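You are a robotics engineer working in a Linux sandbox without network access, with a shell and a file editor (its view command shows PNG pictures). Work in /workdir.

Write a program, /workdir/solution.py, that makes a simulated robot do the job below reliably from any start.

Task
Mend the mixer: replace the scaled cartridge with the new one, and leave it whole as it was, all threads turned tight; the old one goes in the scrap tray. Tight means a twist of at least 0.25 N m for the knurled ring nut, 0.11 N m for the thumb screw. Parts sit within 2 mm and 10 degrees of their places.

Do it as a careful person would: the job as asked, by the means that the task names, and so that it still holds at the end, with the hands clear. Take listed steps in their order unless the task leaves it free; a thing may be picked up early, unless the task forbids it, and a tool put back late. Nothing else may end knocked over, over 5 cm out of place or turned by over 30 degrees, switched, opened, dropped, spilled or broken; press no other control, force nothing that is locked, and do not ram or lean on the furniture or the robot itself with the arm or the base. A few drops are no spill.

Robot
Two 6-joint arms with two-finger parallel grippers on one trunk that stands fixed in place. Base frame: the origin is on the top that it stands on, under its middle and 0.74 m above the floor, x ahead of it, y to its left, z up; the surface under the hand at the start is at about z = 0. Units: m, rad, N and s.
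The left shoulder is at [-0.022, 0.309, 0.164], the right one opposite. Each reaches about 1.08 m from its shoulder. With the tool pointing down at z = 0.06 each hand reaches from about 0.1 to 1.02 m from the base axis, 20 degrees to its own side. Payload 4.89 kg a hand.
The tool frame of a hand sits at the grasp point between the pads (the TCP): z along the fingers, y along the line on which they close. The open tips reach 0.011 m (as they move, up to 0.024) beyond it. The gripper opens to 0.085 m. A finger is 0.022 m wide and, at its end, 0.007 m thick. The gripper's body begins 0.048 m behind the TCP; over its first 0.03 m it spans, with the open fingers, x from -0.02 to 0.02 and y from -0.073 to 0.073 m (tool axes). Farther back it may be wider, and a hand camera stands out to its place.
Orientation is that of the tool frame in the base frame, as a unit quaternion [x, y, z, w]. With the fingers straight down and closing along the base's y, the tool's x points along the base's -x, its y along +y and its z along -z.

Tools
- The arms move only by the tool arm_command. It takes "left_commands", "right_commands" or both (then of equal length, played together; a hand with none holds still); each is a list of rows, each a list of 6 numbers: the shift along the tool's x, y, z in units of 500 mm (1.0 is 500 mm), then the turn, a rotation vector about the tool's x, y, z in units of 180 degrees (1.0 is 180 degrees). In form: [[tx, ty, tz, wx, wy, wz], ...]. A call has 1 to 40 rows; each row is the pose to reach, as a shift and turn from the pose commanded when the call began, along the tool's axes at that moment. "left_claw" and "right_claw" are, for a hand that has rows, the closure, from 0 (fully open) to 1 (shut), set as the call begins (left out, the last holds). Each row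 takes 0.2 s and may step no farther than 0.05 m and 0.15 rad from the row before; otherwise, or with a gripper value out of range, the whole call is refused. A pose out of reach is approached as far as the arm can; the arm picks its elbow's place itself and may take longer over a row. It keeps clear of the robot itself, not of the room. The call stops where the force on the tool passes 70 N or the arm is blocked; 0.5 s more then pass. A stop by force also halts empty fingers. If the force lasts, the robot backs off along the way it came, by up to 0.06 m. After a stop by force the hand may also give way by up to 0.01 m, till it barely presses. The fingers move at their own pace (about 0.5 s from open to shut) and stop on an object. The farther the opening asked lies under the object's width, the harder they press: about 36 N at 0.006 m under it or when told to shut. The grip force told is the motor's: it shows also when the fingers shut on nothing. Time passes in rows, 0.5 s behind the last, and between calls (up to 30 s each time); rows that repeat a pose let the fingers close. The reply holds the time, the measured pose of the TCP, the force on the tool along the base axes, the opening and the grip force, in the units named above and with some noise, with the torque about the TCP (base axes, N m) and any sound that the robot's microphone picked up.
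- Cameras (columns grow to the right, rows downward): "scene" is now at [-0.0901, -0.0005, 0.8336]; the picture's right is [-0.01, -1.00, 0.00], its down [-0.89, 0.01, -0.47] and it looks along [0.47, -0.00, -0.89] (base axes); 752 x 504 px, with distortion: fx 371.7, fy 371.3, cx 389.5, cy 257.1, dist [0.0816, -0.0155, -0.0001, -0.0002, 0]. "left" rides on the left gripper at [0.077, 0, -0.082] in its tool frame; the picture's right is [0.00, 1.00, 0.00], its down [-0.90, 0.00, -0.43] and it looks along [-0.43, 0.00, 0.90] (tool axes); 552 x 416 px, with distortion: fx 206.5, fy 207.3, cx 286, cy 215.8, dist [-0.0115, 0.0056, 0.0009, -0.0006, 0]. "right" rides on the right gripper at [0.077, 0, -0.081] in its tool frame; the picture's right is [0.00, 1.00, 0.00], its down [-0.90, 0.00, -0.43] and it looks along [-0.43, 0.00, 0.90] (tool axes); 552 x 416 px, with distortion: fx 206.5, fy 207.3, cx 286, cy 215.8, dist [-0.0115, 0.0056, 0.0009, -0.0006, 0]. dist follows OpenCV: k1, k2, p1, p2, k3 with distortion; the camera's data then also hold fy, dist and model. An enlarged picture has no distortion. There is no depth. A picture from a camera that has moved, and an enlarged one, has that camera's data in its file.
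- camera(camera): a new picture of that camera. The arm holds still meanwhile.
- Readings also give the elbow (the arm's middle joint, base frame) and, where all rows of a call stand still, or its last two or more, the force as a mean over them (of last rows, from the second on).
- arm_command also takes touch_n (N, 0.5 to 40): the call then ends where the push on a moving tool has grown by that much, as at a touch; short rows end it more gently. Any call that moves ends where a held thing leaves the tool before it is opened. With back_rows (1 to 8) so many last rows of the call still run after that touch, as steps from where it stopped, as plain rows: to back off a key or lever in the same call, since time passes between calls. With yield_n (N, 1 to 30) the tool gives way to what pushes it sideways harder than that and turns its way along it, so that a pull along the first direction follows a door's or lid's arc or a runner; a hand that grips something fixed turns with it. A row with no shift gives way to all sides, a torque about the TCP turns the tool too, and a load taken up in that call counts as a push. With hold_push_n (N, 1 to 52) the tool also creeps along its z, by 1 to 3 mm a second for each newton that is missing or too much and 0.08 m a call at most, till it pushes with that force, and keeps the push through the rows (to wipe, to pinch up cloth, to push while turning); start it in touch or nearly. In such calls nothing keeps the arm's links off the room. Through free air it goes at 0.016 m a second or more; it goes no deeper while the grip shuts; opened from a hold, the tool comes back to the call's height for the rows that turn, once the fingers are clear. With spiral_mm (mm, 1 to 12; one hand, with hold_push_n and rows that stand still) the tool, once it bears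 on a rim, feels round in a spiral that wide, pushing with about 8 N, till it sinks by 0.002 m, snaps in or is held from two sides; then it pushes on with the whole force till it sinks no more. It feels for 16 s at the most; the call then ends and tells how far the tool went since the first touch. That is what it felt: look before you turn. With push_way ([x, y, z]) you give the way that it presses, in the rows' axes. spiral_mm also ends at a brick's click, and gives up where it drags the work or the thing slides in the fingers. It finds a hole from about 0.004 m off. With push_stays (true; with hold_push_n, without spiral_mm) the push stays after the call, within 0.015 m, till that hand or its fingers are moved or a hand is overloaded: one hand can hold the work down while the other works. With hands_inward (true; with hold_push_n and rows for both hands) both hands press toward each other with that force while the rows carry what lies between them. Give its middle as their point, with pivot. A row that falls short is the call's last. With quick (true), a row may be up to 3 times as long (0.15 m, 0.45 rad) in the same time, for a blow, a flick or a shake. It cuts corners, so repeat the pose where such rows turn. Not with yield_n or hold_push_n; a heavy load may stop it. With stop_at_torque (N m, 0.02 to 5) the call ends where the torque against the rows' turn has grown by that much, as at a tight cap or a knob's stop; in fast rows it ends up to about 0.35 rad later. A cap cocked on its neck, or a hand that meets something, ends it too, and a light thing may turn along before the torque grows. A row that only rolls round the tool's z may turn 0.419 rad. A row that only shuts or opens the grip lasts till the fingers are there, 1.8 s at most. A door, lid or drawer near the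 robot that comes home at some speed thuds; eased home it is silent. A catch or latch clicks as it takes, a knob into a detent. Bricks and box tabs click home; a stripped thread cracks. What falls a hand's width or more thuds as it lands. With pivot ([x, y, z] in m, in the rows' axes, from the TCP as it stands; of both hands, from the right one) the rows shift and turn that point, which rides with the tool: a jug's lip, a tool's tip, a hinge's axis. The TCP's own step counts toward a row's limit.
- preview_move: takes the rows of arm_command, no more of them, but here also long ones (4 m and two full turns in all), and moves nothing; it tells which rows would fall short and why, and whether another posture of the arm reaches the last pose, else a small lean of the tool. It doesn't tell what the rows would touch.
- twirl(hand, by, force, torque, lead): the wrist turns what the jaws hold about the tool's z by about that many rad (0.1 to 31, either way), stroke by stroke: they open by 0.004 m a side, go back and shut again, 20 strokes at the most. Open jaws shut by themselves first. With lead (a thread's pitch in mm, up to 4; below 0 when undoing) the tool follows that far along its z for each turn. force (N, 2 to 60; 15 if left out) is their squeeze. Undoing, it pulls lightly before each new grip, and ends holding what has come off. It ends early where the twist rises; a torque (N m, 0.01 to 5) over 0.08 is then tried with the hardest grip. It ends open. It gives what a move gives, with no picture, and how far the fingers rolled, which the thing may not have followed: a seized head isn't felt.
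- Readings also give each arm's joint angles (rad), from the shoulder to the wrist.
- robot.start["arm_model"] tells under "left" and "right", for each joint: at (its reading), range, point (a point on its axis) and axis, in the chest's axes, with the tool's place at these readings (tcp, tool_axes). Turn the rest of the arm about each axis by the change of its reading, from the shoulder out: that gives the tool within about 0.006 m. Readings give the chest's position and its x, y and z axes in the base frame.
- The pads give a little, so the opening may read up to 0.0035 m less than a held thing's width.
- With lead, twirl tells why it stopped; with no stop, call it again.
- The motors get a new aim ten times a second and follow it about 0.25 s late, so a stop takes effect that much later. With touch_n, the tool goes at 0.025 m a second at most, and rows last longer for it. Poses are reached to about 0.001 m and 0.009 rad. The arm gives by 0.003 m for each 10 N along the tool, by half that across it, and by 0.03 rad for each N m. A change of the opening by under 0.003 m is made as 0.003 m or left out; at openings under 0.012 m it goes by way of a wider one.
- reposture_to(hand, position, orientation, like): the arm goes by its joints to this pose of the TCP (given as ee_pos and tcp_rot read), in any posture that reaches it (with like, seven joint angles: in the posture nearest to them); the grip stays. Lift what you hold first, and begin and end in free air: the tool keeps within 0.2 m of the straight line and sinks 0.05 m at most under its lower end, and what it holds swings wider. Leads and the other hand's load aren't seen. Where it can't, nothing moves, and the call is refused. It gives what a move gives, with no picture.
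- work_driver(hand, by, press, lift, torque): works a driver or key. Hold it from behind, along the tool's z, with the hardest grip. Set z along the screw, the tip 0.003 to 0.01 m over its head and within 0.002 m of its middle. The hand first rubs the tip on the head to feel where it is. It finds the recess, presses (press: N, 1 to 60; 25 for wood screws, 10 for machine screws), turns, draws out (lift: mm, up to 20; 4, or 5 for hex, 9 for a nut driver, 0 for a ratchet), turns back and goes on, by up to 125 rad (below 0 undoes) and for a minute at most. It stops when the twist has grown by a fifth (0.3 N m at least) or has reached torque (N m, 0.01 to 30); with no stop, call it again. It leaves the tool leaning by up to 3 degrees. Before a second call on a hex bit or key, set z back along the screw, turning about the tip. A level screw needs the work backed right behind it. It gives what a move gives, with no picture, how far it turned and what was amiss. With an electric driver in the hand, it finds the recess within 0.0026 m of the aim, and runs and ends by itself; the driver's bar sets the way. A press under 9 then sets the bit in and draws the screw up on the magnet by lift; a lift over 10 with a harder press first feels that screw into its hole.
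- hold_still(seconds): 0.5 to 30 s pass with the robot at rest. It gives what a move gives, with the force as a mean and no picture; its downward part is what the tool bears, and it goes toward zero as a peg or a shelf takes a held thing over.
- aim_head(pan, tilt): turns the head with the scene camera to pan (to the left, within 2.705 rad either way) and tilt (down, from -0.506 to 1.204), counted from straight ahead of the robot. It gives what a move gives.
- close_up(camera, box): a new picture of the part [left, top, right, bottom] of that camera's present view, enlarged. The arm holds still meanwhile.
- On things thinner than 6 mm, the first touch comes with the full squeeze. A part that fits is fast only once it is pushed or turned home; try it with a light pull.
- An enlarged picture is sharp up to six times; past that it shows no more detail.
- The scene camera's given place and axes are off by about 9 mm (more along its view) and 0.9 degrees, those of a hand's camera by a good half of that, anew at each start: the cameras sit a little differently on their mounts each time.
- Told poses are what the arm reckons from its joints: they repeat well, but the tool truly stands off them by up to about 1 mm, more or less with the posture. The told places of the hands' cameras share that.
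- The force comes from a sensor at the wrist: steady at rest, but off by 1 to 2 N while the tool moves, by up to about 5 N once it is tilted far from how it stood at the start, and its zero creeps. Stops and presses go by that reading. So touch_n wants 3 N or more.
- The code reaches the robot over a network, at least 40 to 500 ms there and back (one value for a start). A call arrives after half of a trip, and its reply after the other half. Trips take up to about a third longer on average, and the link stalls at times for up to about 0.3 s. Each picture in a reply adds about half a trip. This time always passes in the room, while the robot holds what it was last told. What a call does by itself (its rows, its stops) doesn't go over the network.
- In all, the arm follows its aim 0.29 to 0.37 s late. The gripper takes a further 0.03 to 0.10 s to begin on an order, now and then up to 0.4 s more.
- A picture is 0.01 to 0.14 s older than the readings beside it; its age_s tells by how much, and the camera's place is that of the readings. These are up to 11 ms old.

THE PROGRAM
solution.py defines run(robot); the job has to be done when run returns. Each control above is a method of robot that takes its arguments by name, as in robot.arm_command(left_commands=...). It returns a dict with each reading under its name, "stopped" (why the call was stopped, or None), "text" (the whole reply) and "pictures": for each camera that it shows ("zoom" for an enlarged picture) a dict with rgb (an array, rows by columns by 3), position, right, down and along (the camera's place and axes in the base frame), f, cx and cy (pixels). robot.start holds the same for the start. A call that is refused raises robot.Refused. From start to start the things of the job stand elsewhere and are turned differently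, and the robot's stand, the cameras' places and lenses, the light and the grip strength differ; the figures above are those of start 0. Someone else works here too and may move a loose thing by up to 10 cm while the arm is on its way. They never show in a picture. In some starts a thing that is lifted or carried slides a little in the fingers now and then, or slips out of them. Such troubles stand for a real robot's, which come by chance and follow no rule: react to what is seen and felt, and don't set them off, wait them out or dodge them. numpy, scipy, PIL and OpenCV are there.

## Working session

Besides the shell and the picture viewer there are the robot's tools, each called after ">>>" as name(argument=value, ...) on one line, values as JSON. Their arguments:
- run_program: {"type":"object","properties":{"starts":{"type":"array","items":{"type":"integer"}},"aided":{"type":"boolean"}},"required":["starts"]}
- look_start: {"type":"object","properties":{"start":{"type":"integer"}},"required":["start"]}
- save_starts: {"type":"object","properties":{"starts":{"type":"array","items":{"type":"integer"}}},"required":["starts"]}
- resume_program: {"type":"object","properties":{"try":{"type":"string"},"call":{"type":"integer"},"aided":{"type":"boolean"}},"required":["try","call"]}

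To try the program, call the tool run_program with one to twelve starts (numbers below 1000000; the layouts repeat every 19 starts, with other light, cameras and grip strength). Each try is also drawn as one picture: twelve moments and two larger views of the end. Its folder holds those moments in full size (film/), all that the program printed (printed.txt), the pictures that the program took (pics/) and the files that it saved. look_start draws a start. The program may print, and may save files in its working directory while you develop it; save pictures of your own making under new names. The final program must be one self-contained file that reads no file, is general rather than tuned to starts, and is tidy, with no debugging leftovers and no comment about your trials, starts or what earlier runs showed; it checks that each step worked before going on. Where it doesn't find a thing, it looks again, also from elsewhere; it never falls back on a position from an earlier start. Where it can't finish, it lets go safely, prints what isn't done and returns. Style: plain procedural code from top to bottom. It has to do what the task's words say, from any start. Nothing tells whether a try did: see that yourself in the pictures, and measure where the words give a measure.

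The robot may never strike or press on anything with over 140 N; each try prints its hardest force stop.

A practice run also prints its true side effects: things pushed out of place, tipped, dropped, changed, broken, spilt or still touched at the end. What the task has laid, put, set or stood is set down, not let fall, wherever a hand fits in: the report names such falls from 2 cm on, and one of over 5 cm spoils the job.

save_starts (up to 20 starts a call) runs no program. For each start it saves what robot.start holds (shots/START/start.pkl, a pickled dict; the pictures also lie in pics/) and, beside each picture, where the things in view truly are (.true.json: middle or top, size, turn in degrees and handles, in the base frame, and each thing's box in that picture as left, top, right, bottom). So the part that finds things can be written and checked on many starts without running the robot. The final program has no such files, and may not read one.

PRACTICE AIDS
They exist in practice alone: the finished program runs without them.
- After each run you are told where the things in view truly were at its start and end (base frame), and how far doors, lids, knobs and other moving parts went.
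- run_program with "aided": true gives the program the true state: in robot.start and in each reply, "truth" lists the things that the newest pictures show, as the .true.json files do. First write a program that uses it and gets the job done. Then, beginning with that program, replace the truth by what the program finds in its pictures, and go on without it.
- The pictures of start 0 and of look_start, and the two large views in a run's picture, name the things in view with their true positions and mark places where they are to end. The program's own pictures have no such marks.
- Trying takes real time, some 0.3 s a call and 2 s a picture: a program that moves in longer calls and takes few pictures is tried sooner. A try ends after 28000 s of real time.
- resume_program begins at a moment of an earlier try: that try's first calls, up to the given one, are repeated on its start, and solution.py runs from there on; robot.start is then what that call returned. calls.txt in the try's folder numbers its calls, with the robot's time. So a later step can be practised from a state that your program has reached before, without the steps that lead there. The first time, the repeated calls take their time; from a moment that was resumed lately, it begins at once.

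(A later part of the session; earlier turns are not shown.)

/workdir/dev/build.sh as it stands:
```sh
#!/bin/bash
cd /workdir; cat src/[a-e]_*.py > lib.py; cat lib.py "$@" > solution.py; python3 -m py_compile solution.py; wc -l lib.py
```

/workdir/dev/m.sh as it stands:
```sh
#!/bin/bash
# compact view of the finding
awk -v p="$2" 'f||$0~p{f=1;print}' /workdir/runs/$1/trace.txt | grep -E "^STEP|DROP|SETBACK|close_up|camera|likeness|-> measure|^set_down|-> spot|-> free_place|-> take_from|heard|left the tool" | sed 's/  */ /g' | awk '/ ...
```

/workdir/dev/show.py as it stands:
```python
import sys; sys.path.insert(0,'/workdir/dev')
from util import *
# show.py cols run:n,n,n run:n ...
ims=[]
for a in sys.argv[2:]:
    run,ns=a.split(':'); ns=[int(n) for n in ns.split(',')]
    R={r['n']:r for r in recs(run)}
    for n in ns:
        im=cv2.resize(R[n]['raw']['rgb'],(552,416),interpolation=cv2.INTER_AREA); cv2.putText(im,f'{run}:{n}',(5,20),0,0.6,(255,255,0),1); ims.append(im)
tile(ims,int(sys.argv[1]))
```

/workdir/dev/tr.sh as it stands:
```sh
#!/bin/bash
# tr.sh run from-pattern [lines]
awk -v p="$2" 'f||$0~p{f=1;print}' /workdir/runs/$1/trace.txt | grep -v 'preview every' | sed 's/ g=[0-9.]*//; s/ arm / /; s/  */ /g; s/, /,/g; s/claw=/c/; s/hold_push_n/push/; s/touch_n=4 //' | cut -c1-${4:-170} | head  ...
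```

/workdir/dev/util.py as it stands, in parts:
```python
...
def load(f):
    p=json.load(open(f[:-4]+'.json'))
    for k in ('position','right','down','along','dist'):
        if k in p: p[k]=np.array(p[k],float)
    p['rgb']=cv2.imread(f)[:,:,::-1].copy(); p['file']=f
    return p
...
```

View /workdir/runs/034_start116/film.png

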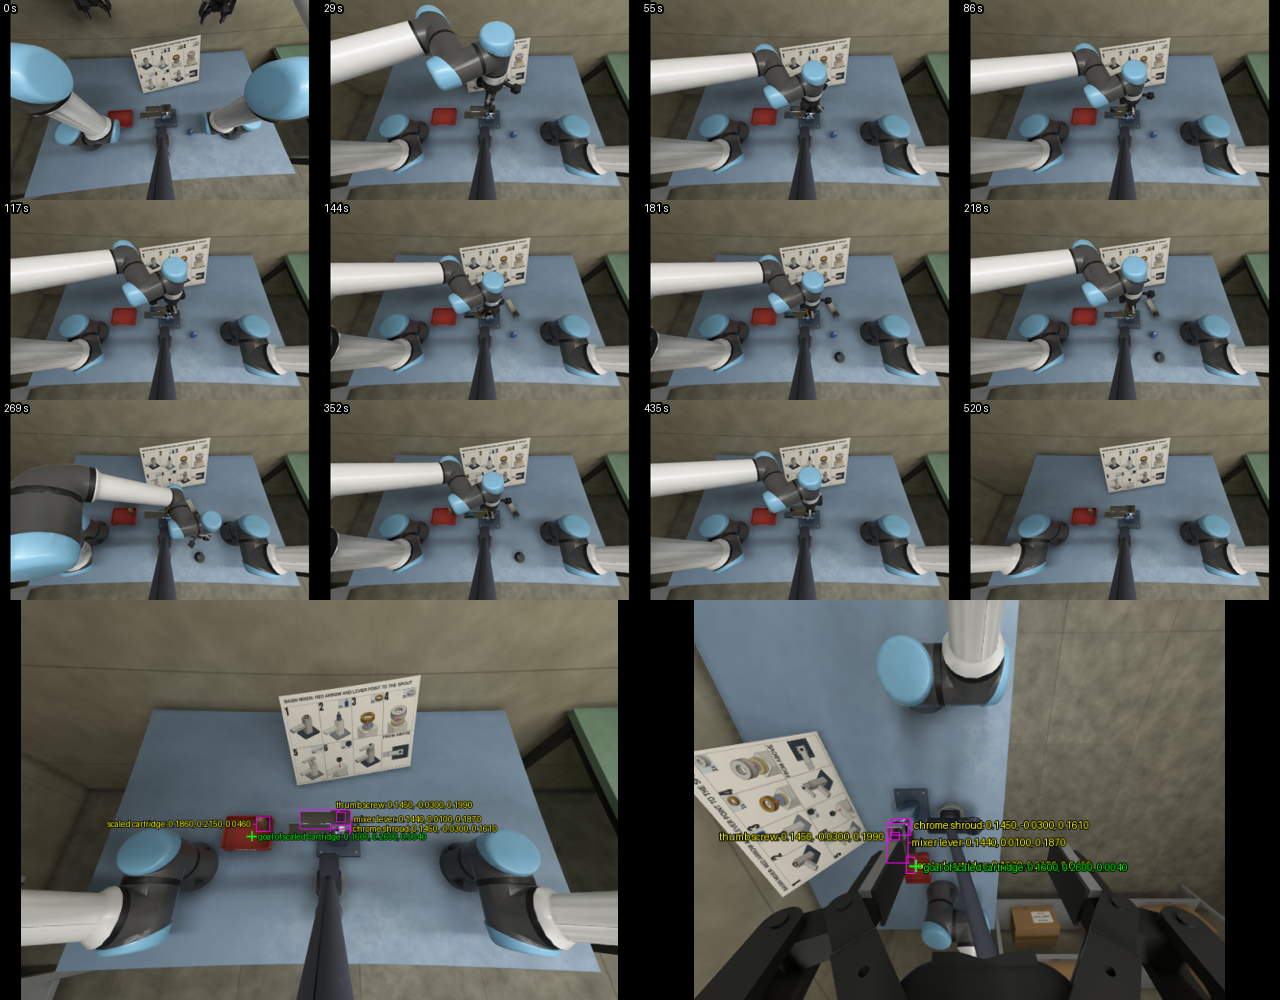

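```bash
cd /workdir && python3 - <<'EOF'
import json,glob
f=sorted(glob.glob('shots/*/pics/*scene.true.json'))[0]
for t in json.load(open(f)):
    print(t)
EOF
dev/tr.sh 034_start111 'take_from_mixer old' 45 200 | grep -v -- '-> \(fit\|search\|likeness\)'; echo; dev/tr.sh 034_start113 'slide_on left ring' 110 200 | grep -v -- '-> \(fit\|search\)'
```

```text
time_s
things
take_from_mixer old cartridge
 #107 t=243.2 n=22 c0.412 p=[ 244.3 -129.6 229. ] y=-148.1 F=[0.5,0.5,-0.5] Tz=0.01 w=0.0497 
 #108 t=246.2 n=11 p=[ 245.2 -131.1 188.6] y=-148.1 F=[0.6,0.1,-0.1] Tz=0.01 w=0.0497 
 #109 t=248.1 n=2 c1.0 p=[ 245.1 -131. 188.8] y=-148.1 F=[0.4,0.3,-0.1] Tz=0.02 w=0.0257 
 #110 t=249.6 touch_n=40 n=4 p=[ 244.9 -130.8 200.5] y=-148.1 F=[0.7,0.0,-1.3] Tz=0.0 w=0.0257 
 #111 t=251.4 n=4 p=[ 244.8 -130.5 251.2] y=-148.1 F=[0.1,0.5,-1.2] Tz=-0.01 w=0.0 row 4: the held thing left the tool 
 SETBACK in take_from_mixer the old cartridge slipped out of the fingers
 #112 t=252.7 n=2 c0.859 p=[ 244.8 -130.5 251.1] y=-148.1 F=[0.0,0.4,-1.3] Tz=-0.02 w=0.0119 
 #113 t=254.1 n=3 p=[ 244.8 -130.6 281.2] y=-148.1 F=[0.2,0.5,-1.0] Tz=0.0 w=0.0119 
 #114 t=255.8 n=5 c0.412 p=[ 244.8 -130.6 274.8] y=-148.1 F=[0.9,0.2,-0.6] Tz=0.01 w=0.05 
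measure_on_mixer left old cartridge
 #115 close_up left scaled cartridge:[ 245 -130 153]y-90t0
 -> measure_on_mixer (<[ 244.9 -131. 112. ] yaw -179.8 tilt 0.6>,0.5637) 
take_from_mixer old cartridge
 #116 t=257.7 n=5 c0.412 p=[ 244.7 -130.9 229.3] y=-148.1 F=[0.2,0.6,-0.2] Tz=-0.01 w=0.05 
 #117 t=260.6 n=11 p=[ 244.5 -130.6 189.3] y=-148.1 F=[0.3,0.3,-0.4] Tz=0.01 w=0.05 
 #118 t=262.1 n=2 c1.0 p=[ 244.4 -130.7 189.4] y=-148.1 F=[0.5,0.1,-0.4] Tz=0.01 w=0.0257 
 #119 t=263.6 touch_n=40 n=4 p=[ 244.3 -130.8 201.4] y=-148.1 F=[0.5,0.6,-1.6] Tz=0.01 w=0.0257 
 #120 t=265.4 n=5 p=[ 244.1 -130.7 251.5] y=-148.1 F=[0.5,0.2,-1.6] Tz=-0.01 w=0.0257 
 #121 camera scene scaled cartridge:[ 245 -130 215]y-90t0
spot
 -> spot True scrap tray <[264.5 159.2 0. ] yaw -90.0 tilt 0.0>
spot
 -> spot True new cartridge <[ 280.5 -372.8 0. ] yaw -0.0 tilt 0.0>
 #123 t=271.3 n=20 p=[265.2 158.4 162.1] y=-28.1 F=[0.6,0.0,-0.6] Tz=0.0 w=0.0257 
 #124 camera left scaled cartridge:[265 159 126]y30t0
spot
 -> spot True scrap tray <[260.5 159.2 0. ] yaw 90.0 tilt 0.0>
set_down left
 #126 t=273.7 n=5 p=[261.2 158.1 126.1] y=-28.1 F=[0.2,1.0,-0.5] Tz=0.01 w=0.0257 
measure_in_hand
 #127 close_up left scaled cartridge:[261 159 90]y30t0
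 -> measure_in_hand None <[ 1.6 -0.1 77.5] yaw 31.0 tilt 0.7> world <[259.3 158.8 48.6] yaw -59.2 tilt 0.6>
 #128 t=277.9 n=18 p=[262.5 157.4 82.7] y=-28.8 F=[0.0,0.6,-0.2] Tz=-0.01 w=0.0257 row 15: TOUCH 
 #129 t=279.2 n=2 c0.412 p=[262.5 157.4 82.6] y=-29.3 F=[-0.1,0.4,-0.6] Tz=0.0 w=0.0505 
 #130 t=280.7 n=4 p=[261.9 157.9 127.9] y=-29.3 F=[0.3,0.2,-1.2] Tz=-0.01 w=0.0505 
measure left old cartridge

slide_on left ring nut
 #153 t=378.4 n=26 p=[200.6 -70.4 240.4] y=5.3 F=[-0.7,0.1,-0.6] Tz=0.01 w=0.0 row 22: the held thing left the tool 
 SETBACK in slide_on the ring nut slipped out of the fingers
 #154 t=380.0 n=2 c0.859 p=[200.6 -70.5 240.6] y=5.2 F=[-0.4,0.1,-0.7] Tz=0.01 w=0.0119 
 #155 t=381.7 n=3 p=[200.7 -70.6 270.7] y=5.2 F=[0.0,0.0,-0.3] Tz=0.0 w=0.0119 
seek ring nut
 #156 t=387.2 n=21 p=[-74.7 270.4 598.3] y=-89.6 F=[0.5,0.1,-0.5] Tz=-0.01 w=0.0119 
 #157 camera scene knurled ring nut:[ 160 -101 7]y-39t180
spot
 -> spot True ring nut <[ 166. -102. 0.] yaw -0.0 tilt 0.0>
hover left
 #159 t=396.4 n=26 c0.0 p=[ 165.8 -103. 162.1] y=56.8 F=[0.1,0.2,0.1] Tz=0.03 w=0.0853 
 -> hover True 
measure left ring nut
 #160 close_up left knurled ring nut:[ 160 -101 7]y-39t180
 -> likeness 0.6245 
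 -> likeness 0.2213 
 -> likeness 0.8399 
 -> measure True ring nut upside down <[ 160. -101.4 -0. ] yaw -4.0 tilt 0.0>
 -> seek True 
take_from_table left ring nut
 #162 t=402.6 n=11 c0.171 p=[ 157.5 -107.9 68.6] y=71.8 l=-30 F=[1.3,0.0,1.6] Tz=0.14 w=0.0711 
measure left ring nut
 #163 close_up left knurled ring nut:[ 160 -101 7]y-39t180
 -> likeness 0.5476 
 -> likeness 0.3110 
 -> likeness 0.7575 
 -> measure True ring nut upside down <[ 160.1 -100.7 -0.1] yaw 1.8 tilt 0.0>
 #165 t=408.8 n=12 p=[ 158.6 -106.5 24.1] y=71.8 l=-30 F=[1.1,-0.3,1.6] Tz=0.15 w=0.0711 
 #166 t=411.0 n=2 c1.0 p=[ 158.4 -106.5 24.2] y=71.8 l=-30 F=[1.6,-0.3,1.4] Tz=0.16 w=0.0507 
 #167 t=412.4 n=2 p=[ 158.4 -106.5 48.4] y=71.8 l=-30 F=[1.7,0.1,-0.3] Tz=0.16 w=0.0507 
 -> take_from_table True 
free_place left
 -> free_place <[ 100. -140. 0.] yaw -161.8 tilt 0.0> 
set_down left
 #170 t=420.6 n=29 p=[ 101.5 -137.1 147.2] y=-98.6 F=[-0.1,0.2,-1.0] Tz=0.0 w=0.0507 
 #171 t=425.7 n=20 p=[ 78.7 -147.2 75.8] y=-162.2 l=60 F=[0.1,1.6,1.2] Tz=-0.09 w=0.0507 
measure_in_hand
 #172 close_up left knurled ring nut:[ 95 -142 70]y108t90
 -> measure_in_hand None <[ 7.2 -0.2 24.2] yaw -0.2 tilt 29.9> world <[ 102. -139.6 70. ] yaw -161.9 tilt 89.9>
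 #173 t=430.9 n=18 p=[ 78.9 -146.9 31.5] y=-162.2 l=60 F=[0.0,1.1,2.9] Tz=-0.03 w=0.0507 row 16: TOUCH 
 #174 t=432.6 n=2 c0.171 p=[ 78.8 -146.9 31.4] y=-162.2 l=60 F=[0.1,1.2,2.3] Tz=-0.03 w=0.0711 
 #175 t=434.4 n=4 p=[ 78.4 -146.8 76.6] y=-162.2 l=60 F=[-0.3,1.7,1.4] Tz=-0.12 w=0.0711 
take_from_table left ring nut
 #177 t=439.8 n=19 c0.171 p=[ 106.2 -138.3 81.1] y=-161.7 l=-29 F=[0.6,-1.2,-0.1] Tz=-0.12 w=0.0711 
measure left ring nut
 #178 close_up left knurled ring nut:[ 95 -138 26]y108t90
 -> likeness 0.3644 
 -> likeness 0.8293 
 -> likeness 0.2676 
 -> measure True ring nut on edge <[ 97.9 -137.1 -0. ] yaw -161.5 tilt 0.0>
 #180 t=446.0 n=12 p=[ 104. -134.9 36.4] y=-161.2 l=-30 F=[0.7,-2.3,-0.2] Tz=-0.21 w=0.0711 
 #181 t=448.3 n=2 c1.0 p=[ 104. -134.8 36.6] y=-161.2 l=-30 F=[0.2,-1.5,-0.1] Tz=-0.16 w=0.0503 
 #182 t=449.8 n=2 p=[ 103.9 -134.7 60.8] y=-161.2 l=-30 F=[0.1,-1.3,-2.0] Tz=-0.14 w=0.0503 
 -> take_from_table True 
free_place left
 -> free_place <[ 100. -160. 0.] yaw -162.4 tilt 0.0> 
set_down left
 #185 t=456.3 n=20 p=[ 88.5 -162.8 62.9] y=-163.0 l=60 F=[0.2,1.5,1.4] Tz=-0.06 w=0.0503 
measure_in_hand
 #186 close_up left knurled ring nut:[ 99 -160 52]y121t1
 -> measure_in_hand None <[13.1 -0.1 35. ] yaw 0.1 tilt 30.2> world <[ 123.7 -151.9 56.6] yaw -162.7 tilt 89.9>
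 #187 t=461.2 n=18 p=[ 89. -164.3 20.4] y=-162.5 l=60 F=[-0.2,1.1,3.1] Tz=-0.04 w=0.0503 row 14: TOUCH 
 #188 t=462.9 n=2 c0.171 p=[ 89. -164.3 20.3] y=-162.5 l=60 F=[-0.3,1.4,2.4] Tz=-0.06 w=0.0707 
 #189 t=464.8 n=4 p=[ 89.2 -164.1 65.8] y=-162.5 l=60 F=[-0.2,1.6,1.5] Tz=-0.12 w=0.0707 
take_from_table left ring nut
 #191 t=469.4 n=15 c0.224 p=[ 99.4 -159.9 68. ] y=-162.8 F=[-0.1,0.6,0.0] Tz=0.03 w=0.0666 
measure left ring nut
 #192 close_up left knurled ring nut:[ 100 -161 7]y120t0
 -> likeness 0.8180 
 -> likeness 0.2548 
 -> likeness 0.4203 
 -> measure True ring nut <[ 100.2 -160.3 0.1] yaw -0.9 tilt 0.0>
 #194 t=475.4 n=12 p=[ 100.6 -160.3 23.2] y=-162.8 F=[0.1,-0.3,0.0] Tz=0.01 w=0.0666 
 #195 t=477.6 n=2 c1.0 p=[ 100.7 -160.4 23.5] y=-162.8 F=[0.2,0.1,0.3] Tz=0.02 w=0.05 
 #196 t=479.1 n=2 p=[ 100.3 -159.6 48.5] y=-162.8 F=[-0.1,0.2,-1.7] Tz=0.0 w=0.05 
 -> take_from_table True 
```

```bash
cd /workdir && python3 - <<'EOF'
import json,glob
f=sorted(glob.glob('shots/*/pics/*scene.true.json'))[0]
for t in json.load(open(f))['things']:
    print(t)
EOF
dev/build.sh dev/trace.py dev/x3.py
```

```text
{'name': 'new cartridge', 'centre': [0.233, -0.302, 0.042], 'size': [0.035, 0.035, 0.084], 'yaw': -6.0, 'tilt': 0, 'foot_top_z': [0.0, 0.084], 'box': [507, 280, 524, 301]}
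{'name': 'mixer lever', 'centre': [0.245, -0.09, 0.188], 'size': [0.131, 0.044, 0.025], 'yaw': -90.0, 'tilt': 0, 'foot_top_z': [0.175, 0.2], 'box': [401, 244, 468, 269]}
{'name': 'chrome shroud', 'centre': [0.245, -0.13, 0.161], 'size': [0.058, 0.058, 0.021], 'yaw': -90.0, 'tilt': 0, 'foot_top_z': [0.15, 0.171], 'box': [437, 263, 464, 278]}
{'name': 'thumb screw', 'centre': [0.245, -0.13, 0.199], 'size': [0.021, 0.021, 0.024], 'yaw': -90.0, 'tilt': 0, 'foot_top_z': [0.187, 0.211], 'box': [449, 246, 461, 259]}
{'name': 'scrap', 'top': [0.26, 0.16, 0.004], 'size': [0.144, 0.104], 'yaw': -90.0}
{'name': 'leaflet', 'centre': [0.519, -0.174, 0.133], 'size': [0.42, 0.193, 0.265], 'yaw': -98.0, 'tilt': 0, 'foot_top_z': [0.0, 0.265], 'box': [370, 97, 570, 238]}
1394 lib.py
```

>>> run_program(starts=[123,124,125,126,127,128,129,130,131,132,133,134], aided=true)

```text
start 123: the program ran to its end; ended at 818 s after 320 calls; force stops 0; side effects: none; picture: runs/035_start123/film.png
truly, at the start (base frame, m): new cartridge middle [0.436, -0.289, 0.042], turned -174.0 degrees; mixer lever middle [0.295, -0.14, 0.188], turned -90.0 degrees; chrome shroud middle [0.295, -0.18, 0.161], turned -90.0 degrees; thumb screw middle [0.295, -0.18, 0.199], turned -90.0 degrees; scrap top [0.31, 0.11, 0.004], turned -90.0 degrees; leaflet middle [0.552, -0.025, 0.133], turned -106.0 degrees
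truly, at the end (base frame, m): new cartridge middle [0.295, -0.18, 0.153], turned -90.0 degrees; mixer lever middle [0.295, -0.14, 0.187], turned -90.0 degrees; knurled ring nut middle [0.295, -0.18, 0.158], turned -105.0 degrees; chrome shroud middle [0.295, -0.18, 0.161], turned 67.0 degrees; thumb screw middle [0.295, -0.18, 0.199], turned 47.0 degrees; scaled cartridge middle [0.31, 0.11, 0.046], turned -65.0 degrees; scrap top [0.31, 0.11, 0.004], turned -90.0 degrees
DROP lever <[ 295.2 -179.9  203.3] yaw 89.9 tilt 0.0>
While trying to take off the lever: the lever slipped out of the fingers.
DROP shroud <[ 295.4 -180.1  201.7] yaw 89.9 tilt 0.0>
While trying to take off the shroud: the shroud slipped out of the fingers.
While trying to fit the new cartridge: the new cartridge slipped out of the fingers.
DROP new cartridge <[ 436.5 -289.2   11.9] yaw 8.4 tilt 0.1>
While trying to fit the new cartridge: the new cartridge slipped out of the fingers.
DROP shroud <[159.7  98.9  53. ] yaw -0.8 tilt 0.0>
While trying to fit the shroud: the shroud slipped out of the fingers.
The mixer is mended.
calls 320 time 818.1

start 124: the program ran to its end; ended at 694 s after 281 calls; force stops 0; side effects: none; picture: runs/035_start124/film.png
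truly, at the start (base frame, m): new cartridge middle [0.213, -0.364, 0.042], turned 124.0 degrees; mixer lever middle [0.195, -0.09, 0.188], turned -90.0 degrees; chrome shroud middle [0.195, -0.13, 0.161], turned -90.0 degrees; thumb screw middle [0.195, -0.13, 0.199], turned -90.0 degrees; scrap top [0.21, 0.16, 0.004], turned -90.0 degrees; leaflet middle [0.483, -0.192, 0.133], turned -78.0 degrees
truly, at the end (base frame, m): new cartridge middle [0.195, -0.13, 0.153], turned -91.0 degrees; mixer lever middle [0.195, -0.09, 0.187], turned -91.0 degrees; chrome shroud middle [0.195, -0.13, 0.161], turned -172.0 degrees; thumb screw middle [0.195, -0.13, 0.199], turned 42.0 degrees; scaled cartridge middle [0.21, 0.16, 0.046], turned -61.0 degrees; scrap top [0.21, 0.16, 0.004], turned -90.0 degrees
DROP old cartridge <[ 193.6 -128.9  153. ] yaw 90.1 tilt 0.1>
While trying to put the old cartridge in the scrap tray: the old cartridge slipped out of the fingers.
DROP new cartridge <[ 211.6 -362.8    7.7] yaw -56.8 tilt 0.0>
While trying to fit the new cartridge: the new cartridge slipped out of the fingers.
DROP ring nut <[360.7 239.4  12.1] yaw -1.0 tilt 0.0>
While trying to fit the ring nut and turn it tight: the ring nut slipped out of the fingers.
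The mixer is mended.
calls 281 time 693.7

start 125: the program ran to its end; ended at 597 s after 240 calls; force stops 0; side effects: none; picture: runs/035_start125/film.png
truly, at the start (base frame, m): new cartridge middle [0.15, -0.153, 0.042], turned -18.0 degrees; mixer lever middle [0.245, 0.059, 0.188], turned -90.0 degrees; chrome shroud middle [0.245, 0.02, 0.161], turned -90.0 degrees; thumb screw middle [0.245, 0.02, 0.199], turned -90.0 degrees; scrap top [0.26, 0.31, 0.004], turned -90.0 degrees; leaflet middle [0.493, 0.012, 0.133], turned -83.0 degrees
truly, at the end (base frame, m): new cartridge middle [0.245, 0.02, 0.153], turned -90.0 degrees; mixer lever middle [0.267, -0.202, 0.013], turned 34.0 degrees; knurled ring nut middle [0.245, 0.02, 0.158], turned 63.0 degrees; chrome shroud middle [0.152, -0.133, 0.011], turned 32.0 degrees; thumb screw middle [0.3, -0.18, 0.024], turned -163.0 degrees; scaled cartridge middle [0.26, 0.295, 0.046], turned -140.0 degrees; scrap top [0.26, 0.31, 0.004], turned -90.0 degrees
DROP shroud <[191.8 -55.7 235.6] yaw 79.0 tilt 0.4>
While trying to take off the shroud: the shroud slipped out of the fingers.
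DROP old cartridge <[244.8  20.2 160.2] yaw 90.1 tilt 0.0>
While trying to put the old cartridge in the scrap tray: the old cartridge slipped out of the fingers.
DROP ring nut <[  41.9 -179.4   12.3] yaw -0.9 tilt 0.1>
While trying to fit the ring nut and turn it tight: the ring nut slipped out of the fingers.
While trying to fit the shroud: neither hand can get at the shroud.
While trying to fit the shroud: neither hand can get at the shroud.
While trying to fit the shroud: neither hand can get at the shroud.
While trying to fit the shroud: neither hand can get at the shroud.
Not done: fit the shroud; fit the lever; turn the thumb screw tight.
calls 240 time 597.0

start 126: the program ran to its end; ended at 898 s after 366 calls; force stops 0; side effects: none; picture: runs/035_start126/film.png
truly, at the start (base frame, m): new cartridge middle [0.214, -0.257, 0.042], turned -167.0 degrees; mixer lever middle [0.245, -0.09, 0.188], turned -90.0 degrees; chrome shroud middle [0.245, -0.13, 0.161], turned -90.0 degrees; thumb screw middle [0.245, -0.13, 0.199], turned -90.0 degrees; scrap top [0.26, 0.16, 0.004], turned -90.0 degrees; leaflet middle [0.471, -0.015, 0.133], turned -91.0 degrees
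truly, at the end (base frame, m): new cartridge middle [0.245, -0.13, 0.153], turned -90.0 degrees; mixer lever middle [0.246, -0.09, 0.187], turned -90.0 degrees; knurled ring nut middle [0.245, -0.13, 0.158], turned 96.0 degrees; chrome shroud middle [0.245, -0.13, 0.161], turned 152.0 degrees; thumb screw middle [0.245, -0.13, 0.199], turned 45.0 degrees; scaled cartridge middle [0.26, 0.16, 0.046], turned 27.0 degrees; scrap top [0.26, 0.16, 0.004], turned -90.0 degrees
DROP ring nut <[479.2 246.6 310.5] yaw -77.1 tilt 0.1>
While trying to take off the ring nut: the ring nut slipped out of the fingers.
DROP new cartridge <[ 244.7 -142.1  188.7] yaw 82.5 tilt 0.4>
While trying to fit the new cartridge: the new cartridge slipped out of the fingers.
While trying to fit the ring nut and turn it tight: the ring nut slipped out of the fingers.
DROP ring nut on edge <[614.6 319.9 115.4] yaw 93.9 tilt 29.3>
While trying to fit the ring nut and turn it tight: the ring nut on edge slipped out of the fingers.
DROP lever <[  78.1 -180.2   16.2] yaw -165.4 tilt 0.0>
While trying to fit the lever: the lever slipped out of the fingers.
The mixer is mended.
calls 366 time 898.1

start 127: the program ran to its end; ended at 447 s after 171 calls; force stops 0; side effects: mx worn was dropped, not set down; picture: runs/035_start127/film.png
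truly, at the start (base frame, m): new cartridge middle [0.117, -0.271, 0.042], turned 18.0 degrees; mixer lever middle [0.245, -0.041, 0.188], turned -90.0 degrees; chrome shroud middle [0.245, -0.08, 0.161], turned -90.0 degrees; thumb screw middle [0.245, -0.08, 0.199], turned -90.0 degrees; scrap top [0.26, 0.21, 0.004], turned -90.0 degrees; leaflet middle [0.447, -0.061, 0.133], turned -89.0 degrees; scrap tray middle [0.26, 0.21, 0.016], turned -90.0 degrees
truly, at the end (base frame, m): new cartridge middle [0.117, -0.271, 0.042], turned 18.0 degrees; mixer lever middle [0.058, -0.174, 0.013], turned -170.0 degrees; knurled ring nut middle [0.572, 0.282, 0.007], turned 74.0 degrees; chrome shroud middle [0.421, 0.26, 0.011], turned 53.0 degrees; thumb screw middle [0.019, -0.18, 0.024], turned -5.0 degrees; scaled cartridge middle [0.287, -0.044, 0.03], turned -151.0 degrees; scrap top [0.26, 0.21, 0.004], turned -90.0 degrees
DROP shroud <[244.7 -80.5 171.2] yaw 89.5 tilt 0.0>
While trying to take off the shroud: the shroud slipped out of the fingers.
DROP ring nut <[244.3 -80.2 196. ] yaw 89.5 tilt 0.0>
While trying to take off the ring nut: the ring nut slipped out of the fingers.
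While trying to take off the ring nut: the ring nut slipped out of the fingers.
DROP old cartridge <[269.9 -15.7 199.6] yaw 119.5 tilt 0.5>
While trying to put the old cartridge in the scrap tray: the old cartridge slipped out of the fingers.
While trying to put the old cartridge in the scrap tray: neither hand can get at the old cartridge.
While trying to put the old cartridge in the scrap tray: neither hand can get at the old cartridge.
While trying to put the old cartridge in the scrap tray: neither hand can get at the old cartridge.
Not done: put the old cartridge in the scrap tray; fit the new cartridge; fit the ring nut and turn it tight; fit the shroud; fit the lever; turn the thumb screw tight.
calls 171 time 446.4

start 128: the program ran to its end; ended at 645 s after 277 calls; force stops 0; side effects: none; picture: runs/035_start128/film.png
truly, at the start (base frame, m): new cartridge middle [0.253, -0.202, 0.042], turned 160.0 degrees; mixer lever middle [0.245, -0.04, 0.188], turned -90.0 degrees; chrome shroud middle [0.245, -0.08, 0.161], turned -90.0 degrees; thumb screw middle [0.245, -0.08, 0.199], turned -90.0 degrees; scrap top [0.26, 0.21, 0.004], turned -90.0 degrees; leaflet middle [0.502, -0.066, 0.133], turned -99.0 degrees
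truly, at the end (base frame, m): new cartridge middle [0.253, -0.202, 0.042], turned 160.0 degrees; mixer lever middle [0.023, -0.188, 0.013], turned 13.0 degrees; knurled ring nut middle [0.245, -0.08, 0.158], turned -90.0 degrees; chrome shroud middle [0.245, -0.08, 0.162], turned -88.0 degrees; thumb screw middle [0.061, -0.179, 0.024], turned 178.0 degrees; scaled cartridge middle [0.245, -0.08, 0.153], turned -90.0 degrees; scrap top [0.26, 0.21, 0.004], turned -90.0 degrees
While trying to find the mixer, the scrap tray and the new cartridge: the pictures of the mixer do not agree.
While trying to find the mixer, the scrap tray and the new cartridge: the pictures of the mixer do not agree.
DROP shroud <[244.2 -79.7 201.9] yaw 90.2 tilt 0.1>
While trying to take off the shroud: the shroud slipped out of the fingers.
While trying to take off the ring nut: the fingers did not get the ring nut.
While trying to take off the ring nut: the ring nut is nowhere to be seen.
While trying to take off the ring nut: the ring nut is nowhere to be seen.
While trying to take off the ring nut: the ring nut is nowhere to be seen.
Not done: take off the ring nut; put the old cartridge in the scrap tray; fit the new cartridge; fit the ring nut and turn it tight; fit the shroud; fit the lever; turn the thumb screw tight.
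calls 277 time 644.7

start 129: the program ran to its end; ended at 526 s after 243 calls; force stops 0; side effects: none; picture: runs/035_start129/film.png
truly, at the start (base frame, m): new cartridge middle [0.359, -0.043, 0.042], turned -169.0 degrees; mixer lever middle [0.295, -0.09, 0.188], turned -90.0 degrees; chrome shroud middle [0.295, -0.13, 0.161], turned -90.0 degrees; thumb screw middle [0.295, -0.13, 0.199], turned -90.0 degrees; scrap top [0.31, 0.16, 0.004], turned -90.0 degrees; leaflet middle [0.622, -0.11, 0.133], turned -106.0 degrees
truly, at the end (base frame, m): new cartridge middle [0.359, -0.043, 0.042], turned -169.0 degrees; mixer lever middle [0.103, -0.155, 0.013], turned 22.0 degrees; knurled ring nut middle [0.293, -0.125, 0.183], turned 46.0 degrees; chrome shroud middle [0.459, 0.039, 0.011], turned -156.0 degrees; thumb screw middle [0.14, -0.14, 0.024], turned -157.0 degrees; scaled cartridge middle [0.295, -0.13, 0.153], turned -90.0 degrees; scrap top [0.31, 0.16, 0.004], turned -90.0 degrees
DROP lever <[ 296.2 -129.8  204.3] yaw 90.2 tilt 0.0>
While trying to take off the lever: the lever slipped out of the fingers.
DROP ring nut <[ 289.4 -119.3  225.4] yaw 75.3 tilt 0.5>
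While trying to take off the ring nut: the ring nut slipped out of the fingers.
While trying to take off the ring nut: the ring nut is nowhere to be seen.
While trying to take off the ring nut: the ring nut is nowhere to be seen.
While trying to take off the ring nut: the ring nut is nowhere to be seen.
Not done: take off the ring nut; put the old cartridge in the scrap tray; fit the new cartridge; fit the ring nut and turn it tight; fit the shroud; fit the lever; turn the thumb screw tight.
calls 243 time 525.5

start 130: the program ran to its end; ended at 645 s after 274 calls; force stops 0; side effects: none; picture: runs/035_start130/film.png
truly, at the start (base frame, m): new cartridge middle [0.285, -0.379, 0.042], turned 178.0 degrees; mixer lever middle [0.245, -0.09, 0.188], turned -90.0 degrees; chrome shroud middle [0.245, -0.13, 0.161], turned -90.0 degrees; thumb screw middle [0.245, -0.13, 0.199], turned -90.0 degrees; scrap top [0.26, 0.16, 0.004], turned -90.0 degrees; leaflet middle [0.444, -0.179, 0.133], turned -87.0 degrees
truly, at the end (base frame, m): new cartridge middle [0.245, -0.13, 0.153], turned -89.0 degrees; mixer lever middle [0.041, -0.19, 0.013], turned 15.0 degrees; knurled ring nut middle [0.769, 0.081, 0.007], turned -95.0 degrees; chrome shroud middle [0.42, 0.14, 0.011], turned -143.0 degrees; thumb screw middle [0.079, -0.18, 0.024], turned 178.0 degrees; scaled cartridge middle [0.26, 0.159, 0.046], turned 30.0 degrees; scrap top [0.26, 0.16, 0.004], turned -90.0 degrees
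While trying to take off the ring nut: the ring nut slipped out of the fingers.
DROP old cartridge <[ 245.3 -130.   159.5] yaw 90.2 tilt 0.0>
While trying to put the old cartridge in the scrap tray: the old cartridge slipped out of the fingers.
DROP ring nut <[559.  119.1  12.5] yaw -0.7 tilt 0.0>
While trying to fit the ring nut and turn it tight: the ring nut slipped out of the fingers.
While trying to fit the ring nut and turn it tight: the ring nut slipped out of the fingers.
While trying to fit the ring nut and turn it tight: the ring nut is nowhere to be seen.
While trying to fit the ring nut and turn it tight: the ring nut is nowhere to be seen.
Not done: fit the ring nut and turn it tight; fit the shroud; fit the lever; turn the thumb screw tight.
calls 274 time 644.7

start 131: the program ran to its end; ended at 545 s after 240 calls; force stops 0; side effects: none; picture: runs/035_start131/film.png
truly, at the start (base frame, m): new cartridge middle [0.152, -0.219, 0.042], turned -136.0 degrees; mixer lever middle [0.295, -0.041, 0.188], turned -90.0 degrees; chrome shroud middle [0.295, -0.08, 0.161], turned -90.0 degrees; thumb screw middle [0.295, -0.08, 0.199], turned -90.0 degrees; scrap top [0.31, 0.21, 0.004], turned -90.0 degrees; leaflet middle [0.595, -0.052, 0.133], turned -94.0 degrees
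truly, at the end (base frame, m): mixer lever middle [0.296, -0.04, 0.187], turned -91.0 degrees; knurled ring nut middle [0.295, -0.08, 0.158], turned 76.0 degrees; chrome shroud middle [0.295, -0.08, 0.161], turned -41.0 degrees; thumb screw middle [0.295, -0.08, 0.199], turned 47.0 degrees; scaled cartridge middle [0.31, 0.21, 0.046], turned -55.0 degrees; scrap top [0.31, 0.21, 0.004], turned -90.0 degrees
The mixer is mended.
calls 240 time 545.0

start 132: the program ran to its end; ended at 845 s after 419 calls; force stops 0; side effects: none; picture: runs/035_start132/film.png
truly, at the start (base frame, m): new cartridge middle [0.258, -0.094, 0.042], turned 93.0 degrees; mixer lever middle [0.245, 0.059, 0.188], turned -90.0 degrees; chrome shroud middle [0.245, 0.02, 0.161], turned -90.0 degrees; thumb screw middle [0.245, 0.02, 0.199], turned -90.0 degrees; scrap top [0.26, 0.31, 0.004], turned -90.0 degrees; leaflet middle [0.584, 0.166, 0.133], turned -80.0 degrees
truly, at the end (base frame, m): mixer lever middle [0.245, 0.06, 0.187], turned -90.0 degrees; knurled ring nut middle [0.245, 0.02, 0.158], turned 151.0 degrees; chrome shroud middle [0.245, 0.02, 0.161], turned 176.0 degrees; thumb screw middle [0.245, 0.02, 0.199], turned 140.0 degrees; scaled cartridge middle [0.26, 0.295, 0.046], turned -39.0 degrees; scrap top [0.26, 0.31, 0.004], turned -90.0 degrees
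DROP lever <[ 379.9 -100.   175.6] yaw 44.1 tilt 0.1>
While trying to take off the lever: the lever slipped out of the fingers.
DROP ring nut <[245.3  20.2 208.1] yaw 90.1 tilt 0.0>
While trying to take off the ring nut: the ring nut slipped out of the fingers.
DROP shroud <[400.3 119.6  12.6] yaw -0.6 tilt 0.0>
While trying to fit the shroud: the shroud slipped out of the fingers.
DROP lever <[202.5 -81.4 200. ] yaw -64.1 tilt 0.2>
While trying to fit the lever: the lever slipped out of the fingers.
The mixer is mended.
calls 419 time 845.0

start 133: the program ran to its end; ended at 895 s after 401 calls; force stops 0; side effects: none; picture: runs/035_start133/film.png
truly, at the start (base frame, m): new cartridge middle [0.233, -0.302, 0.042], turned -6.0 degrees; mixer lever middle [0.245, -0.09, 0.188], turned -90.0 degrees; chrome shroud middle [0.245, -0.13, 0.161], turned -90.0 degrees; thumb screw middle [0.245, -0.13, 0.199], turned -90.0 degrees; scrap top [0.26, 0.16, 0.004], turned -90.0 degrees; leaflet middle [0.519, -0.174, 0.133], turned -98.0 degrees
truly, at the end (base frame, m): new cartridge middle [0.245, -0.13, 0.153], turned -90.0 degrees; mixer lever middle [0.245, -0.09, 0.186], turned -90.0 degrees; knurled ring nut middle [0.245, -0.13, 0.158], turned 98.0 degrees; chrome shroud middle [0.245, -0.13, 0.161], turned 111.0 degrees; thumb screw middle [0.278, -0.229, 0.011], turned -124.0 degrees; scaled cartridge middle [0.26, 0.16, 0.046], turned -61.0 degrees; scrap top [0.26, 0.16, 0.004], turned -90.0 degrees
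DROP lever <[ 140.9 -167.3  206.1] yaw 157.2 tilt 0.4>
While trying to take off the lever: the lever slipped out of the fingers.
DROP shroud <[ 132.5 -167.9  188.1] yaw -37.1 tilt 0.2>
While trying to take off the shroud: the shroud slipped out of the fingers.
DROP new cartridge <[ 232.6 -301.9    8. ] yaw 174.7 tilt 0.0>
While trying to fit the new cartridge: the new cartridge slipped out of the fingers.
DROP ring nut <[388.3  46.2 140.2] yaw 18.1 tilt 0.2>
While trying to fit the ring nut and turn it tight: the ring nut slipped out of the fingers.
While trying to fit the ring nut and turn it tight: the ring nut slipped out of the fingers.
DROP lever upside down <[  21.4 -219.4    7.9] yaw -170.9 tilt 0.0>
While trying to fit the lever: the lever upside down slipped out of the fingers.
While trying to turn the thumb screw tight: neither hand can get at the thumb screw.
While trying to turn the thumb screw tight: neither hand can get at the thumb screw.
While trying to turn the thumb screw tight: neither hand can get at the thumb screw.
While trying to turn the thumb screw tight: neither hand can get at the thumb screw.
Not done: turn the thumb screw tight.
calls 401 time 894.5

start 134: the program ran to its end; ended at 770 s after 334 calls; force stops 0; side effects: none; picture: runs/035_start134/film.png
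truly, at the start (base frame, m): new cartridge middle [0.336, -0.361, 0.042], turned -16.0 degrees; mixer lever middle [0.295, -0.14, 0.188], turned -90.0 degrees; chrome shroud middle [0.295, -0.18, 0.161], turned -90.0 degrees; thumb screw middle [0.295, -0.18, 0.199], turned -90.0 degrees; scrap top [0.31, 0.11, 0.004], turned -90.0 degrees; leaflet middle [0.544, -0.214, 0.133], turned -106.0 degrees
truly, at the end (base frame, m): mixer lever middle [0.295, -0.14, 0.187], turned -90.0 degrees; knurled ring nut middle [0.295, -0.18, 0.158], turned -138.0 degrees; chrome shroud middle [0.295, -0.18, 0.161], turned -136.0 degrees; thumb screw middle [0.295, -0.18, 0.199], turned 43.0 degrees; scaled cartridge middle [0.311, 0.109, 0.046], turned -65.0 degrees; scrap top [0.31, 0.11, 0.004], turned -90.0 degrees
DROP ring nut <[ 294.8 -179.9  195.6] yaw 90.4 tilt 0.0>
While trying to take off the ring nut: the ring nut slipped out of the fingers.
DROP old cartridge <[ 294.4 -180.4  132.4] yaw 90.4 tilt 0.0>
While trying to put the old cartridge in the scrap tray: the old cartridge slipped out of the fingers.
DROP new cartridge <[ 301.  -196.8  193.5] yaw 97.6 tilt 0.2>
While trying to fit the new cartridge: the new cartridge slipped out of the fingers.
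DROP shroud <[192.3  47.1 146.3] yaw -8.1 tilt 0.3>
While trying to fit the shroud: the shroud slipped out of the fingers.
The mixer is mended.
calls 334 time 770.4
```

```bash
cd /workdir; dev/tr.sh 035_start128 '.' 90 200
```

```text
STEP find the mixer,the scrap tray and the new cartridge
 #1 t=4.9 n=20 p=[-74. 269.6 599.3] y=-90.2 F=[0.3,0.0,0.2] Tz=0.01 w=0.0853 
 #2 t=10.0 Rn=21 p=[ -74.2 -270.4 600.2] y=90.0 F=[0.2,-0.4,0.0] Tz=0.01 w=0.0853 
 #3 t=11.2 aim pan=0.0 tilt=1.15 p=[-74.1 269.5 599.3] y=-90.0 F=[0.1,-0.3,0.1] Tz=0.0 w=0.0853 
 #4 camera scene 
 -> search (0.4722,<[252. -80. 0.] yaw 90.0 tilt 0.0>) 
 -> search (0.6962,<[506.7 -66.7 0. ] yaw -8.0 tilt 0.0>) 
spot
 -> search (0.8639,<[264. 206. 0.] yaw -90.0 tilt 0.0>) 
 -> spot True scrap tray <[264. 206. 0.] yaw -90.0 tilt 0.0>
spot
 -> search (0.4469,<[ 260. -200. 0.] yaw -0.0 tilt 0.0>) 
 -> spot True new cartridge <[ 260. -200. 0.] yaw -0.0 tilt 0.0>
align_camera left
 #5 t=26.6 n=24 c0.0 p=[250.5 -79.7 339.5] y=83.1 F=[0.4,0.4,-0.1] Tz=0.01 w=0.0853 
 #6 t=28.1 n=3 c0.0 p=[252.9 -80.7 339.7] y=83.0 F=[0.6,0.3,0.1] Tz=0.01 w=0.0853 
 #7 camera left 
 -> search (0.5440,<[256. -78. 0.] yaw 90.0 tilt 0.0>) 
 #8 t=30.8 n=6 p=[255.9 -77.3 275. ] y=83.7 F=[0.3,0.4,0.1] Tz=-0.01 w=0.0853 
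 #9 close_up left 
 -> search (0.3030,<[255. -78. 0.] yaw 90.0 tilt 0.0>) 
 #10 t=35.4 n=16 p=[255.8 -78. 275.2] y=-8.1 F=[0.4,-0.1,-0.1] Tz=0.01 w=0.0853 
 #11 close_up left 
 -> search (0.2974,<[246. -89. 0.] yaw 90.0 tilt 0.0>) 
 #12 t=40.0 n=16 p=[255.8 -78.1 275. ] y=-99.8 F=[0.5,0.2,0.3] Tz=-0.01 w=0.0853 
 #13 close_up left 
 -> search (0.2872,<[234. -80. 0.] yaw 90.0 tilt 0.0>) 
 #14 t=44.6 n=16 p=[256.5 -78.2 275. ] y=168.7 F=[0.2,0.1,0.3] Tz=-0.02 w=0.0853 
 #15 close_up left 
 -> search (0.2913,<[246. -70. 0.] yaw 90.0 tilt 0.0>) 
 -> fit ([ 0.0076 0.0011 0.0013 0.009 -0.0157 -0.0117 0.246 -0.0778 1.5734],0.3459) 
 SETBACK in align_camera the pictures of the mixer do not agree
 #16 t=51.0 n=25 p=[-73.3 272. 598.5] y=-90.3 F=[0.3,0.2,-0.1] Tz=0.0 w=0.0853 
 #17 t=52.3 aim pan=0.0 tilt=1.15 p=[-73.3 272. 598.5] y=-90.3 F=[0.4,0.3,-0.3] Tz=0.01 w=0.0853 
 #18 camera scene 
 -> search (0.4695,<[252. -80. 0.] yaw 90.0 tilt 0.0>) 
 -> search (0.6995,<[506.7 -66.7 0. ] yaw -8.0 tilt 0.0>) 
spot
 -> search (0.8715,<[266. 206. 0.] yaw -90.0 tilt 0.0>) 
 -> spot True scrap tray <[266. 206. 0.] yaw -90.0 tilt 0.0>
spot
 -> search (0.4426,<[ 260. -200. 0.] yaw -0.0 tilt 0.0>) 
 -> spot True new cartridge <[ 260. -200. 0.] yaw -0.0 tilt 0.0>
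align_camera left
 #19 t=67.1 n=24 c0.0 p=[251.7 -80. 340.5] y=83.2 F=[0.5,0.2,-0.1] Tz=-0.02 w=0.0853 
 #20 t=68.6 n=3 c0.0 p=[252.9 -79.7 340.6] y=83.1 F=[0.3,0.3,-0.1] Tz=-0.01 w=0.0853 
 #21 camera left 
 -> search (0.5576,<[256. -80. 0.] yaw 90.0 tilt 0.0>) 
 #22 t=71.3 n=6 p=[255.5 -79.3 274.9] y=83.1 F=[0.2,-0.1,-0.1] Tz=-0.01 w=0.0853 
 #23 close_up left 
 -> search (0.3094,<[255. -79. 0.] yaw 90.0 tilt 0.0>) 
 #24 t=75.9 n=16 p=[256.4 -80.6 274.8] y=-8.0 F=[0.3,0.4,0.1] Tz=-0.01 w=0.0853 
 #25 close_up left 
 -> search (0.3060,<[246. -91. 0.] yaw 90.0 tilt 0.0>) 
 #26 t=80.4 n=16 p=[256.1 -80.1 274.9] y=-100.0 F=[0.3,-0.1,0.0] Tz=-0.03 w=0.0853 
 #27 close_up left 
 -> search (0.2945,<[235. -79. 0.] yaw 90.0 tilt 0.0>) 
 #28 t=85.0 n=16 p=[255.6 -80. 275.1] y=168.4 F=[0.2,0.1,0.0] Tz=0.0 w=0.0853 
 #29 close_up left 
 -> search (0.2758,<[246. -69. 0.] yaw 90.0 tilt 0.0>) 
 -> fit ([ 0.0078 0.001 0.0027 0.0096 -0.0165 -0.0121 0.2464 -0.0777 1.5727],0.3417) 
 SETBACK in align_camera the pictures of the mixer do not agree
 #30 t=91.6 n=25 p=[-74.8 268.8 600.9] y=-89.8 F=[0.3,0.0,-0.2] Tz=-0.02 w=0.0853 
 #31 t=92.8 aim pan=0.0 tilt=1.15 p=[-74.8 268.8 600.9] y=-89.8 F=[0.2,0.1,-0.1] Tz=-0.02 w=0.0853 
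 #32 camera scene 
 -> search (0.4759,<[252. -80. 0.] yaw 90.0 tilt 0.0>) 
 -> search (0.6978,<[506.7 -66.7 0. ] yaw -8.0 tilt 0.0>) 
spot
 -> search (0.8754,<[266. 206. 0.] yaw -90.0 tilt 0.0>) 
 -> spot True scrap tray <[266. 206. 0.] yaw -90.0 tilt 0.0>
spot
 -> search (0.4299,<[ 260. -200. 0.] yaw -0.0 tilt 0.0>) 
 -> spot True new cartridge <[ 260. -200. 0.] yaw -0.0 tilt 0.0>
align_camera left
 #33 t=108.3 n=24 c0.0 p=[253.1 -80. 340.8] y=83.1 F=[0.3,-0.1,-0.2] Tz=0.0 w=0.0853 
 #34 t=109.8 n=3 c0.0 p=[251.9 -80.2 340.5] y=83.1 F=[0.2,-0.2,-0.2] Tz=-0.02 w=0.0853 
 #35 camera left 
 -> search (0.5328,<[256. -78. 0.] yaw 90.0 tilt 0.0>) 
 #36 t=112.7 n=6 p=[255.6 -77.8 274.7] y=83.7 F=[0.4,0.3,0.4] Tz=-0.02 w=0.0853 
 #37 close_up left 
 -> search (0.3106,<[255. -80. 0.] yaw 90.0 tilt 0.0>) 
 #38 t=117.2 n=16 p=[256.5 -78.2 275.2] y=-8.4 F=[0.2,0.4,0.2] Tz=-0.01 w=0.0853 
 #39 close_up left 
 -> search (0.2995,<[246. -90. 0.] yaw 90.0 tilt 0.0>) 
 #40 t=121.8 n=16 p=[255.9 -77.8 275. ] y=-99.7 F=[0.3,0.1,-0.3] Tz=-0.01 w=0.0853 
 #41 close_up left 
 -> search (0.2861,<[235. -80. 0.] yaw 90.0 tilt 0.0>) 
 #42 t=126.3 n=16 p=[255.8 -77.9 274.8] y=168.6 F=[0.4,-0.2,-0.3] Tz=-0.02 w=0.0853 
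 #43 close_up left 
 -> search (0.2889,<[247. -70. 0.] yaw 90.0 tilt 0.0>) 
```

```bash
cd /workdir && dev/m.sh 035_start128 'STEP take off the shroud' 30; echo; for r in runs/034_* runs/035_*; do grep -B1 -E -- "-> align_camera|SETBACK in align" $r/trace.txt | grep -- "-> fit" | sed 's/.*\], //' | tr '\n' ' '; done
```

```text
STEP take off the shroud
 #98 t=247.0 arm touch_n=40 n=4 p=[244.4 -79.8 186.6] y=35.1 F=[0.4, 0.2, -1.0] Tz=0.0 w=0.0572 g=41.9 heard: pop
DROP shroud <[244.2 -79.7 201.9] yaw 90.2 tilt 0.1> [('take_from_mixer', 'shroud')]
 SETBACK in take_from_mixer the shroud slipped out of the fingers
 #104  chrome shroud:[245 -80 162]y-88t0 L0.1353  _on_mixer (<[244.8 -80.2 158.9] yaw 90.2 tilt 0.1>, 0.1353) 
 #106 camera scene chrome shroud:[245 -80 162]y-88t0  -> spot False 
 #109 camera left chrome shroud:[245 -80 162]y-88t0  -> spot True shroud on edge <[ 221. -207.6 0. ] yaw -173.0 tilt 0.0>
 #112  chrome shroud:[245 -80 162]y-88t0 L0.0661 L0.0915 L0.0725   False   -> spot True shroud on edge <[ 237. -206.2 0. ] yaw 3.0 tilt 0.0>
 #115  chrome shroud:[245 -80 162]y-88t0 L0.0626 L0.0227 L0.0559   False   -> spot True shroud on edge <[ 235. -188.3 0. ] yaw 6.0 tilt 0.0>
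 #118  chrome shroud:[245 -80 162]y-88t0 L0.0602 L0.1302 L0.0613   False 
 #122 camera left chrome shroud:[245 -80 162]y-88t0  -> spot True shroud on edge <[403. -45.6 0. ] yaw -7.0 tilt 0.0>
 #125  chrome shroud:[245 -80 162]y-88t0 L0.0066 L0.0186 L0.0034   False   -> spot True shroud on edge <[ 389. -133.5 0. ] yaw -10.0 tilt 0.0>
 #128  chrome shroud:[245 -80 162]y-88t0 L0.0095 L0.0275 L0.0183   False   -> spot True shroud on edge <[ 387. -147.5 0. ] yaw -10.0 tilt 0.0>
 #131  chrome shroud:[245 -80 162]y-88t0 L0.0055 L0.0192 L0.0138   False 
 #134 camera left chrome shroud:[245 -80 162]y-88t0  -> spot True shroud on edge <[248.3 131. 0. ] yaw 96.0 tilt 0.0>
 #137  chrome shroud:[245 -80 162]y-88t0 L0.0759 L0.1392 L0.0481   False   -> spot True shroud on edge <[220. 131. 0.] yaw 90.0 tilt 0.0>
 #140  chrome shroud:[245 -80 162]y-88t0 L0.0928 L0.2445 L0.0804   False   -> spot True shroud on edge <[262.2 129. 0. ] yaw 93.0 tilt 0.0>
 #143  chrome shroud:[245 -80 162]y-88t0 L0.0665 L0.0940 L0.0550   False 
 #146 camera left chrome shroud:[245 -80 162]y-88t0  -> spot True shroud on edge <[91. 32. 0.] yaw -0.0 tilt 0.0>
 #149  chrome shroud:[245 -80 162]y-88t0 L0.0171 L0.0168 L0.0108   False   -> spot True shroud on edge <[-44.8 168.8 0. ] yaw 23.0 tilt 0.0>
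 #152  chrome shroud:[245 -80 162]y-88t0 L0.0215 L0.0181 L0.0105   False   -> spot True shroud on edge <[-65.1 176.9 0. ] yaw -163.0 tilt 0.0>
 #155  chrome shroud:[245 -80 162]y-88t0 L0.0782 L0.3056 L0.0767   False 
 #158 camera left chrome shroud:[245 -80 162]y-88t0  -> spot True shroud on edge <[ 282.2 -137. 0. ] yaw 93.0 tilt 0.0>
 #161  chrome shroud:[245 -80 162]y-88t0 L0.1632 L0.3837 L0.1679   True shroud on edge <[ 301.9 -115.9 11.7] yaw 179.5 tilt 1.3>
STEP take off the ring nut
 SETBACK in unscrew the fingers did not get the ring nut
 SETBACK in take_from_mixer the fingers did not get the ring nut
 #170 camera scene   -> spot False 
 #173 camera left   -> spot False 

0.6844)  0.6782)  0.6942)  0.6480)  0.6834)  0.6709)  0.7304)  0.7183)  0.6937)  0.7158)  0.7402)  0.7455)  0.6800)  0.7484)  0.6991)  0.6460)  0.6320)  0.7046)  0.6386)  0.3459)  0.3417)  0.3650)  0.6159)  0.6495)  0.6743)  0.7577)  0.7332)  0.7179)  0.5708)  0.7155)  
```

```bash
cd /workdir && python3 dev/show.py 3 035_start128:9,11,104,161 035_start129:9,11
```

```text
(no output)
```

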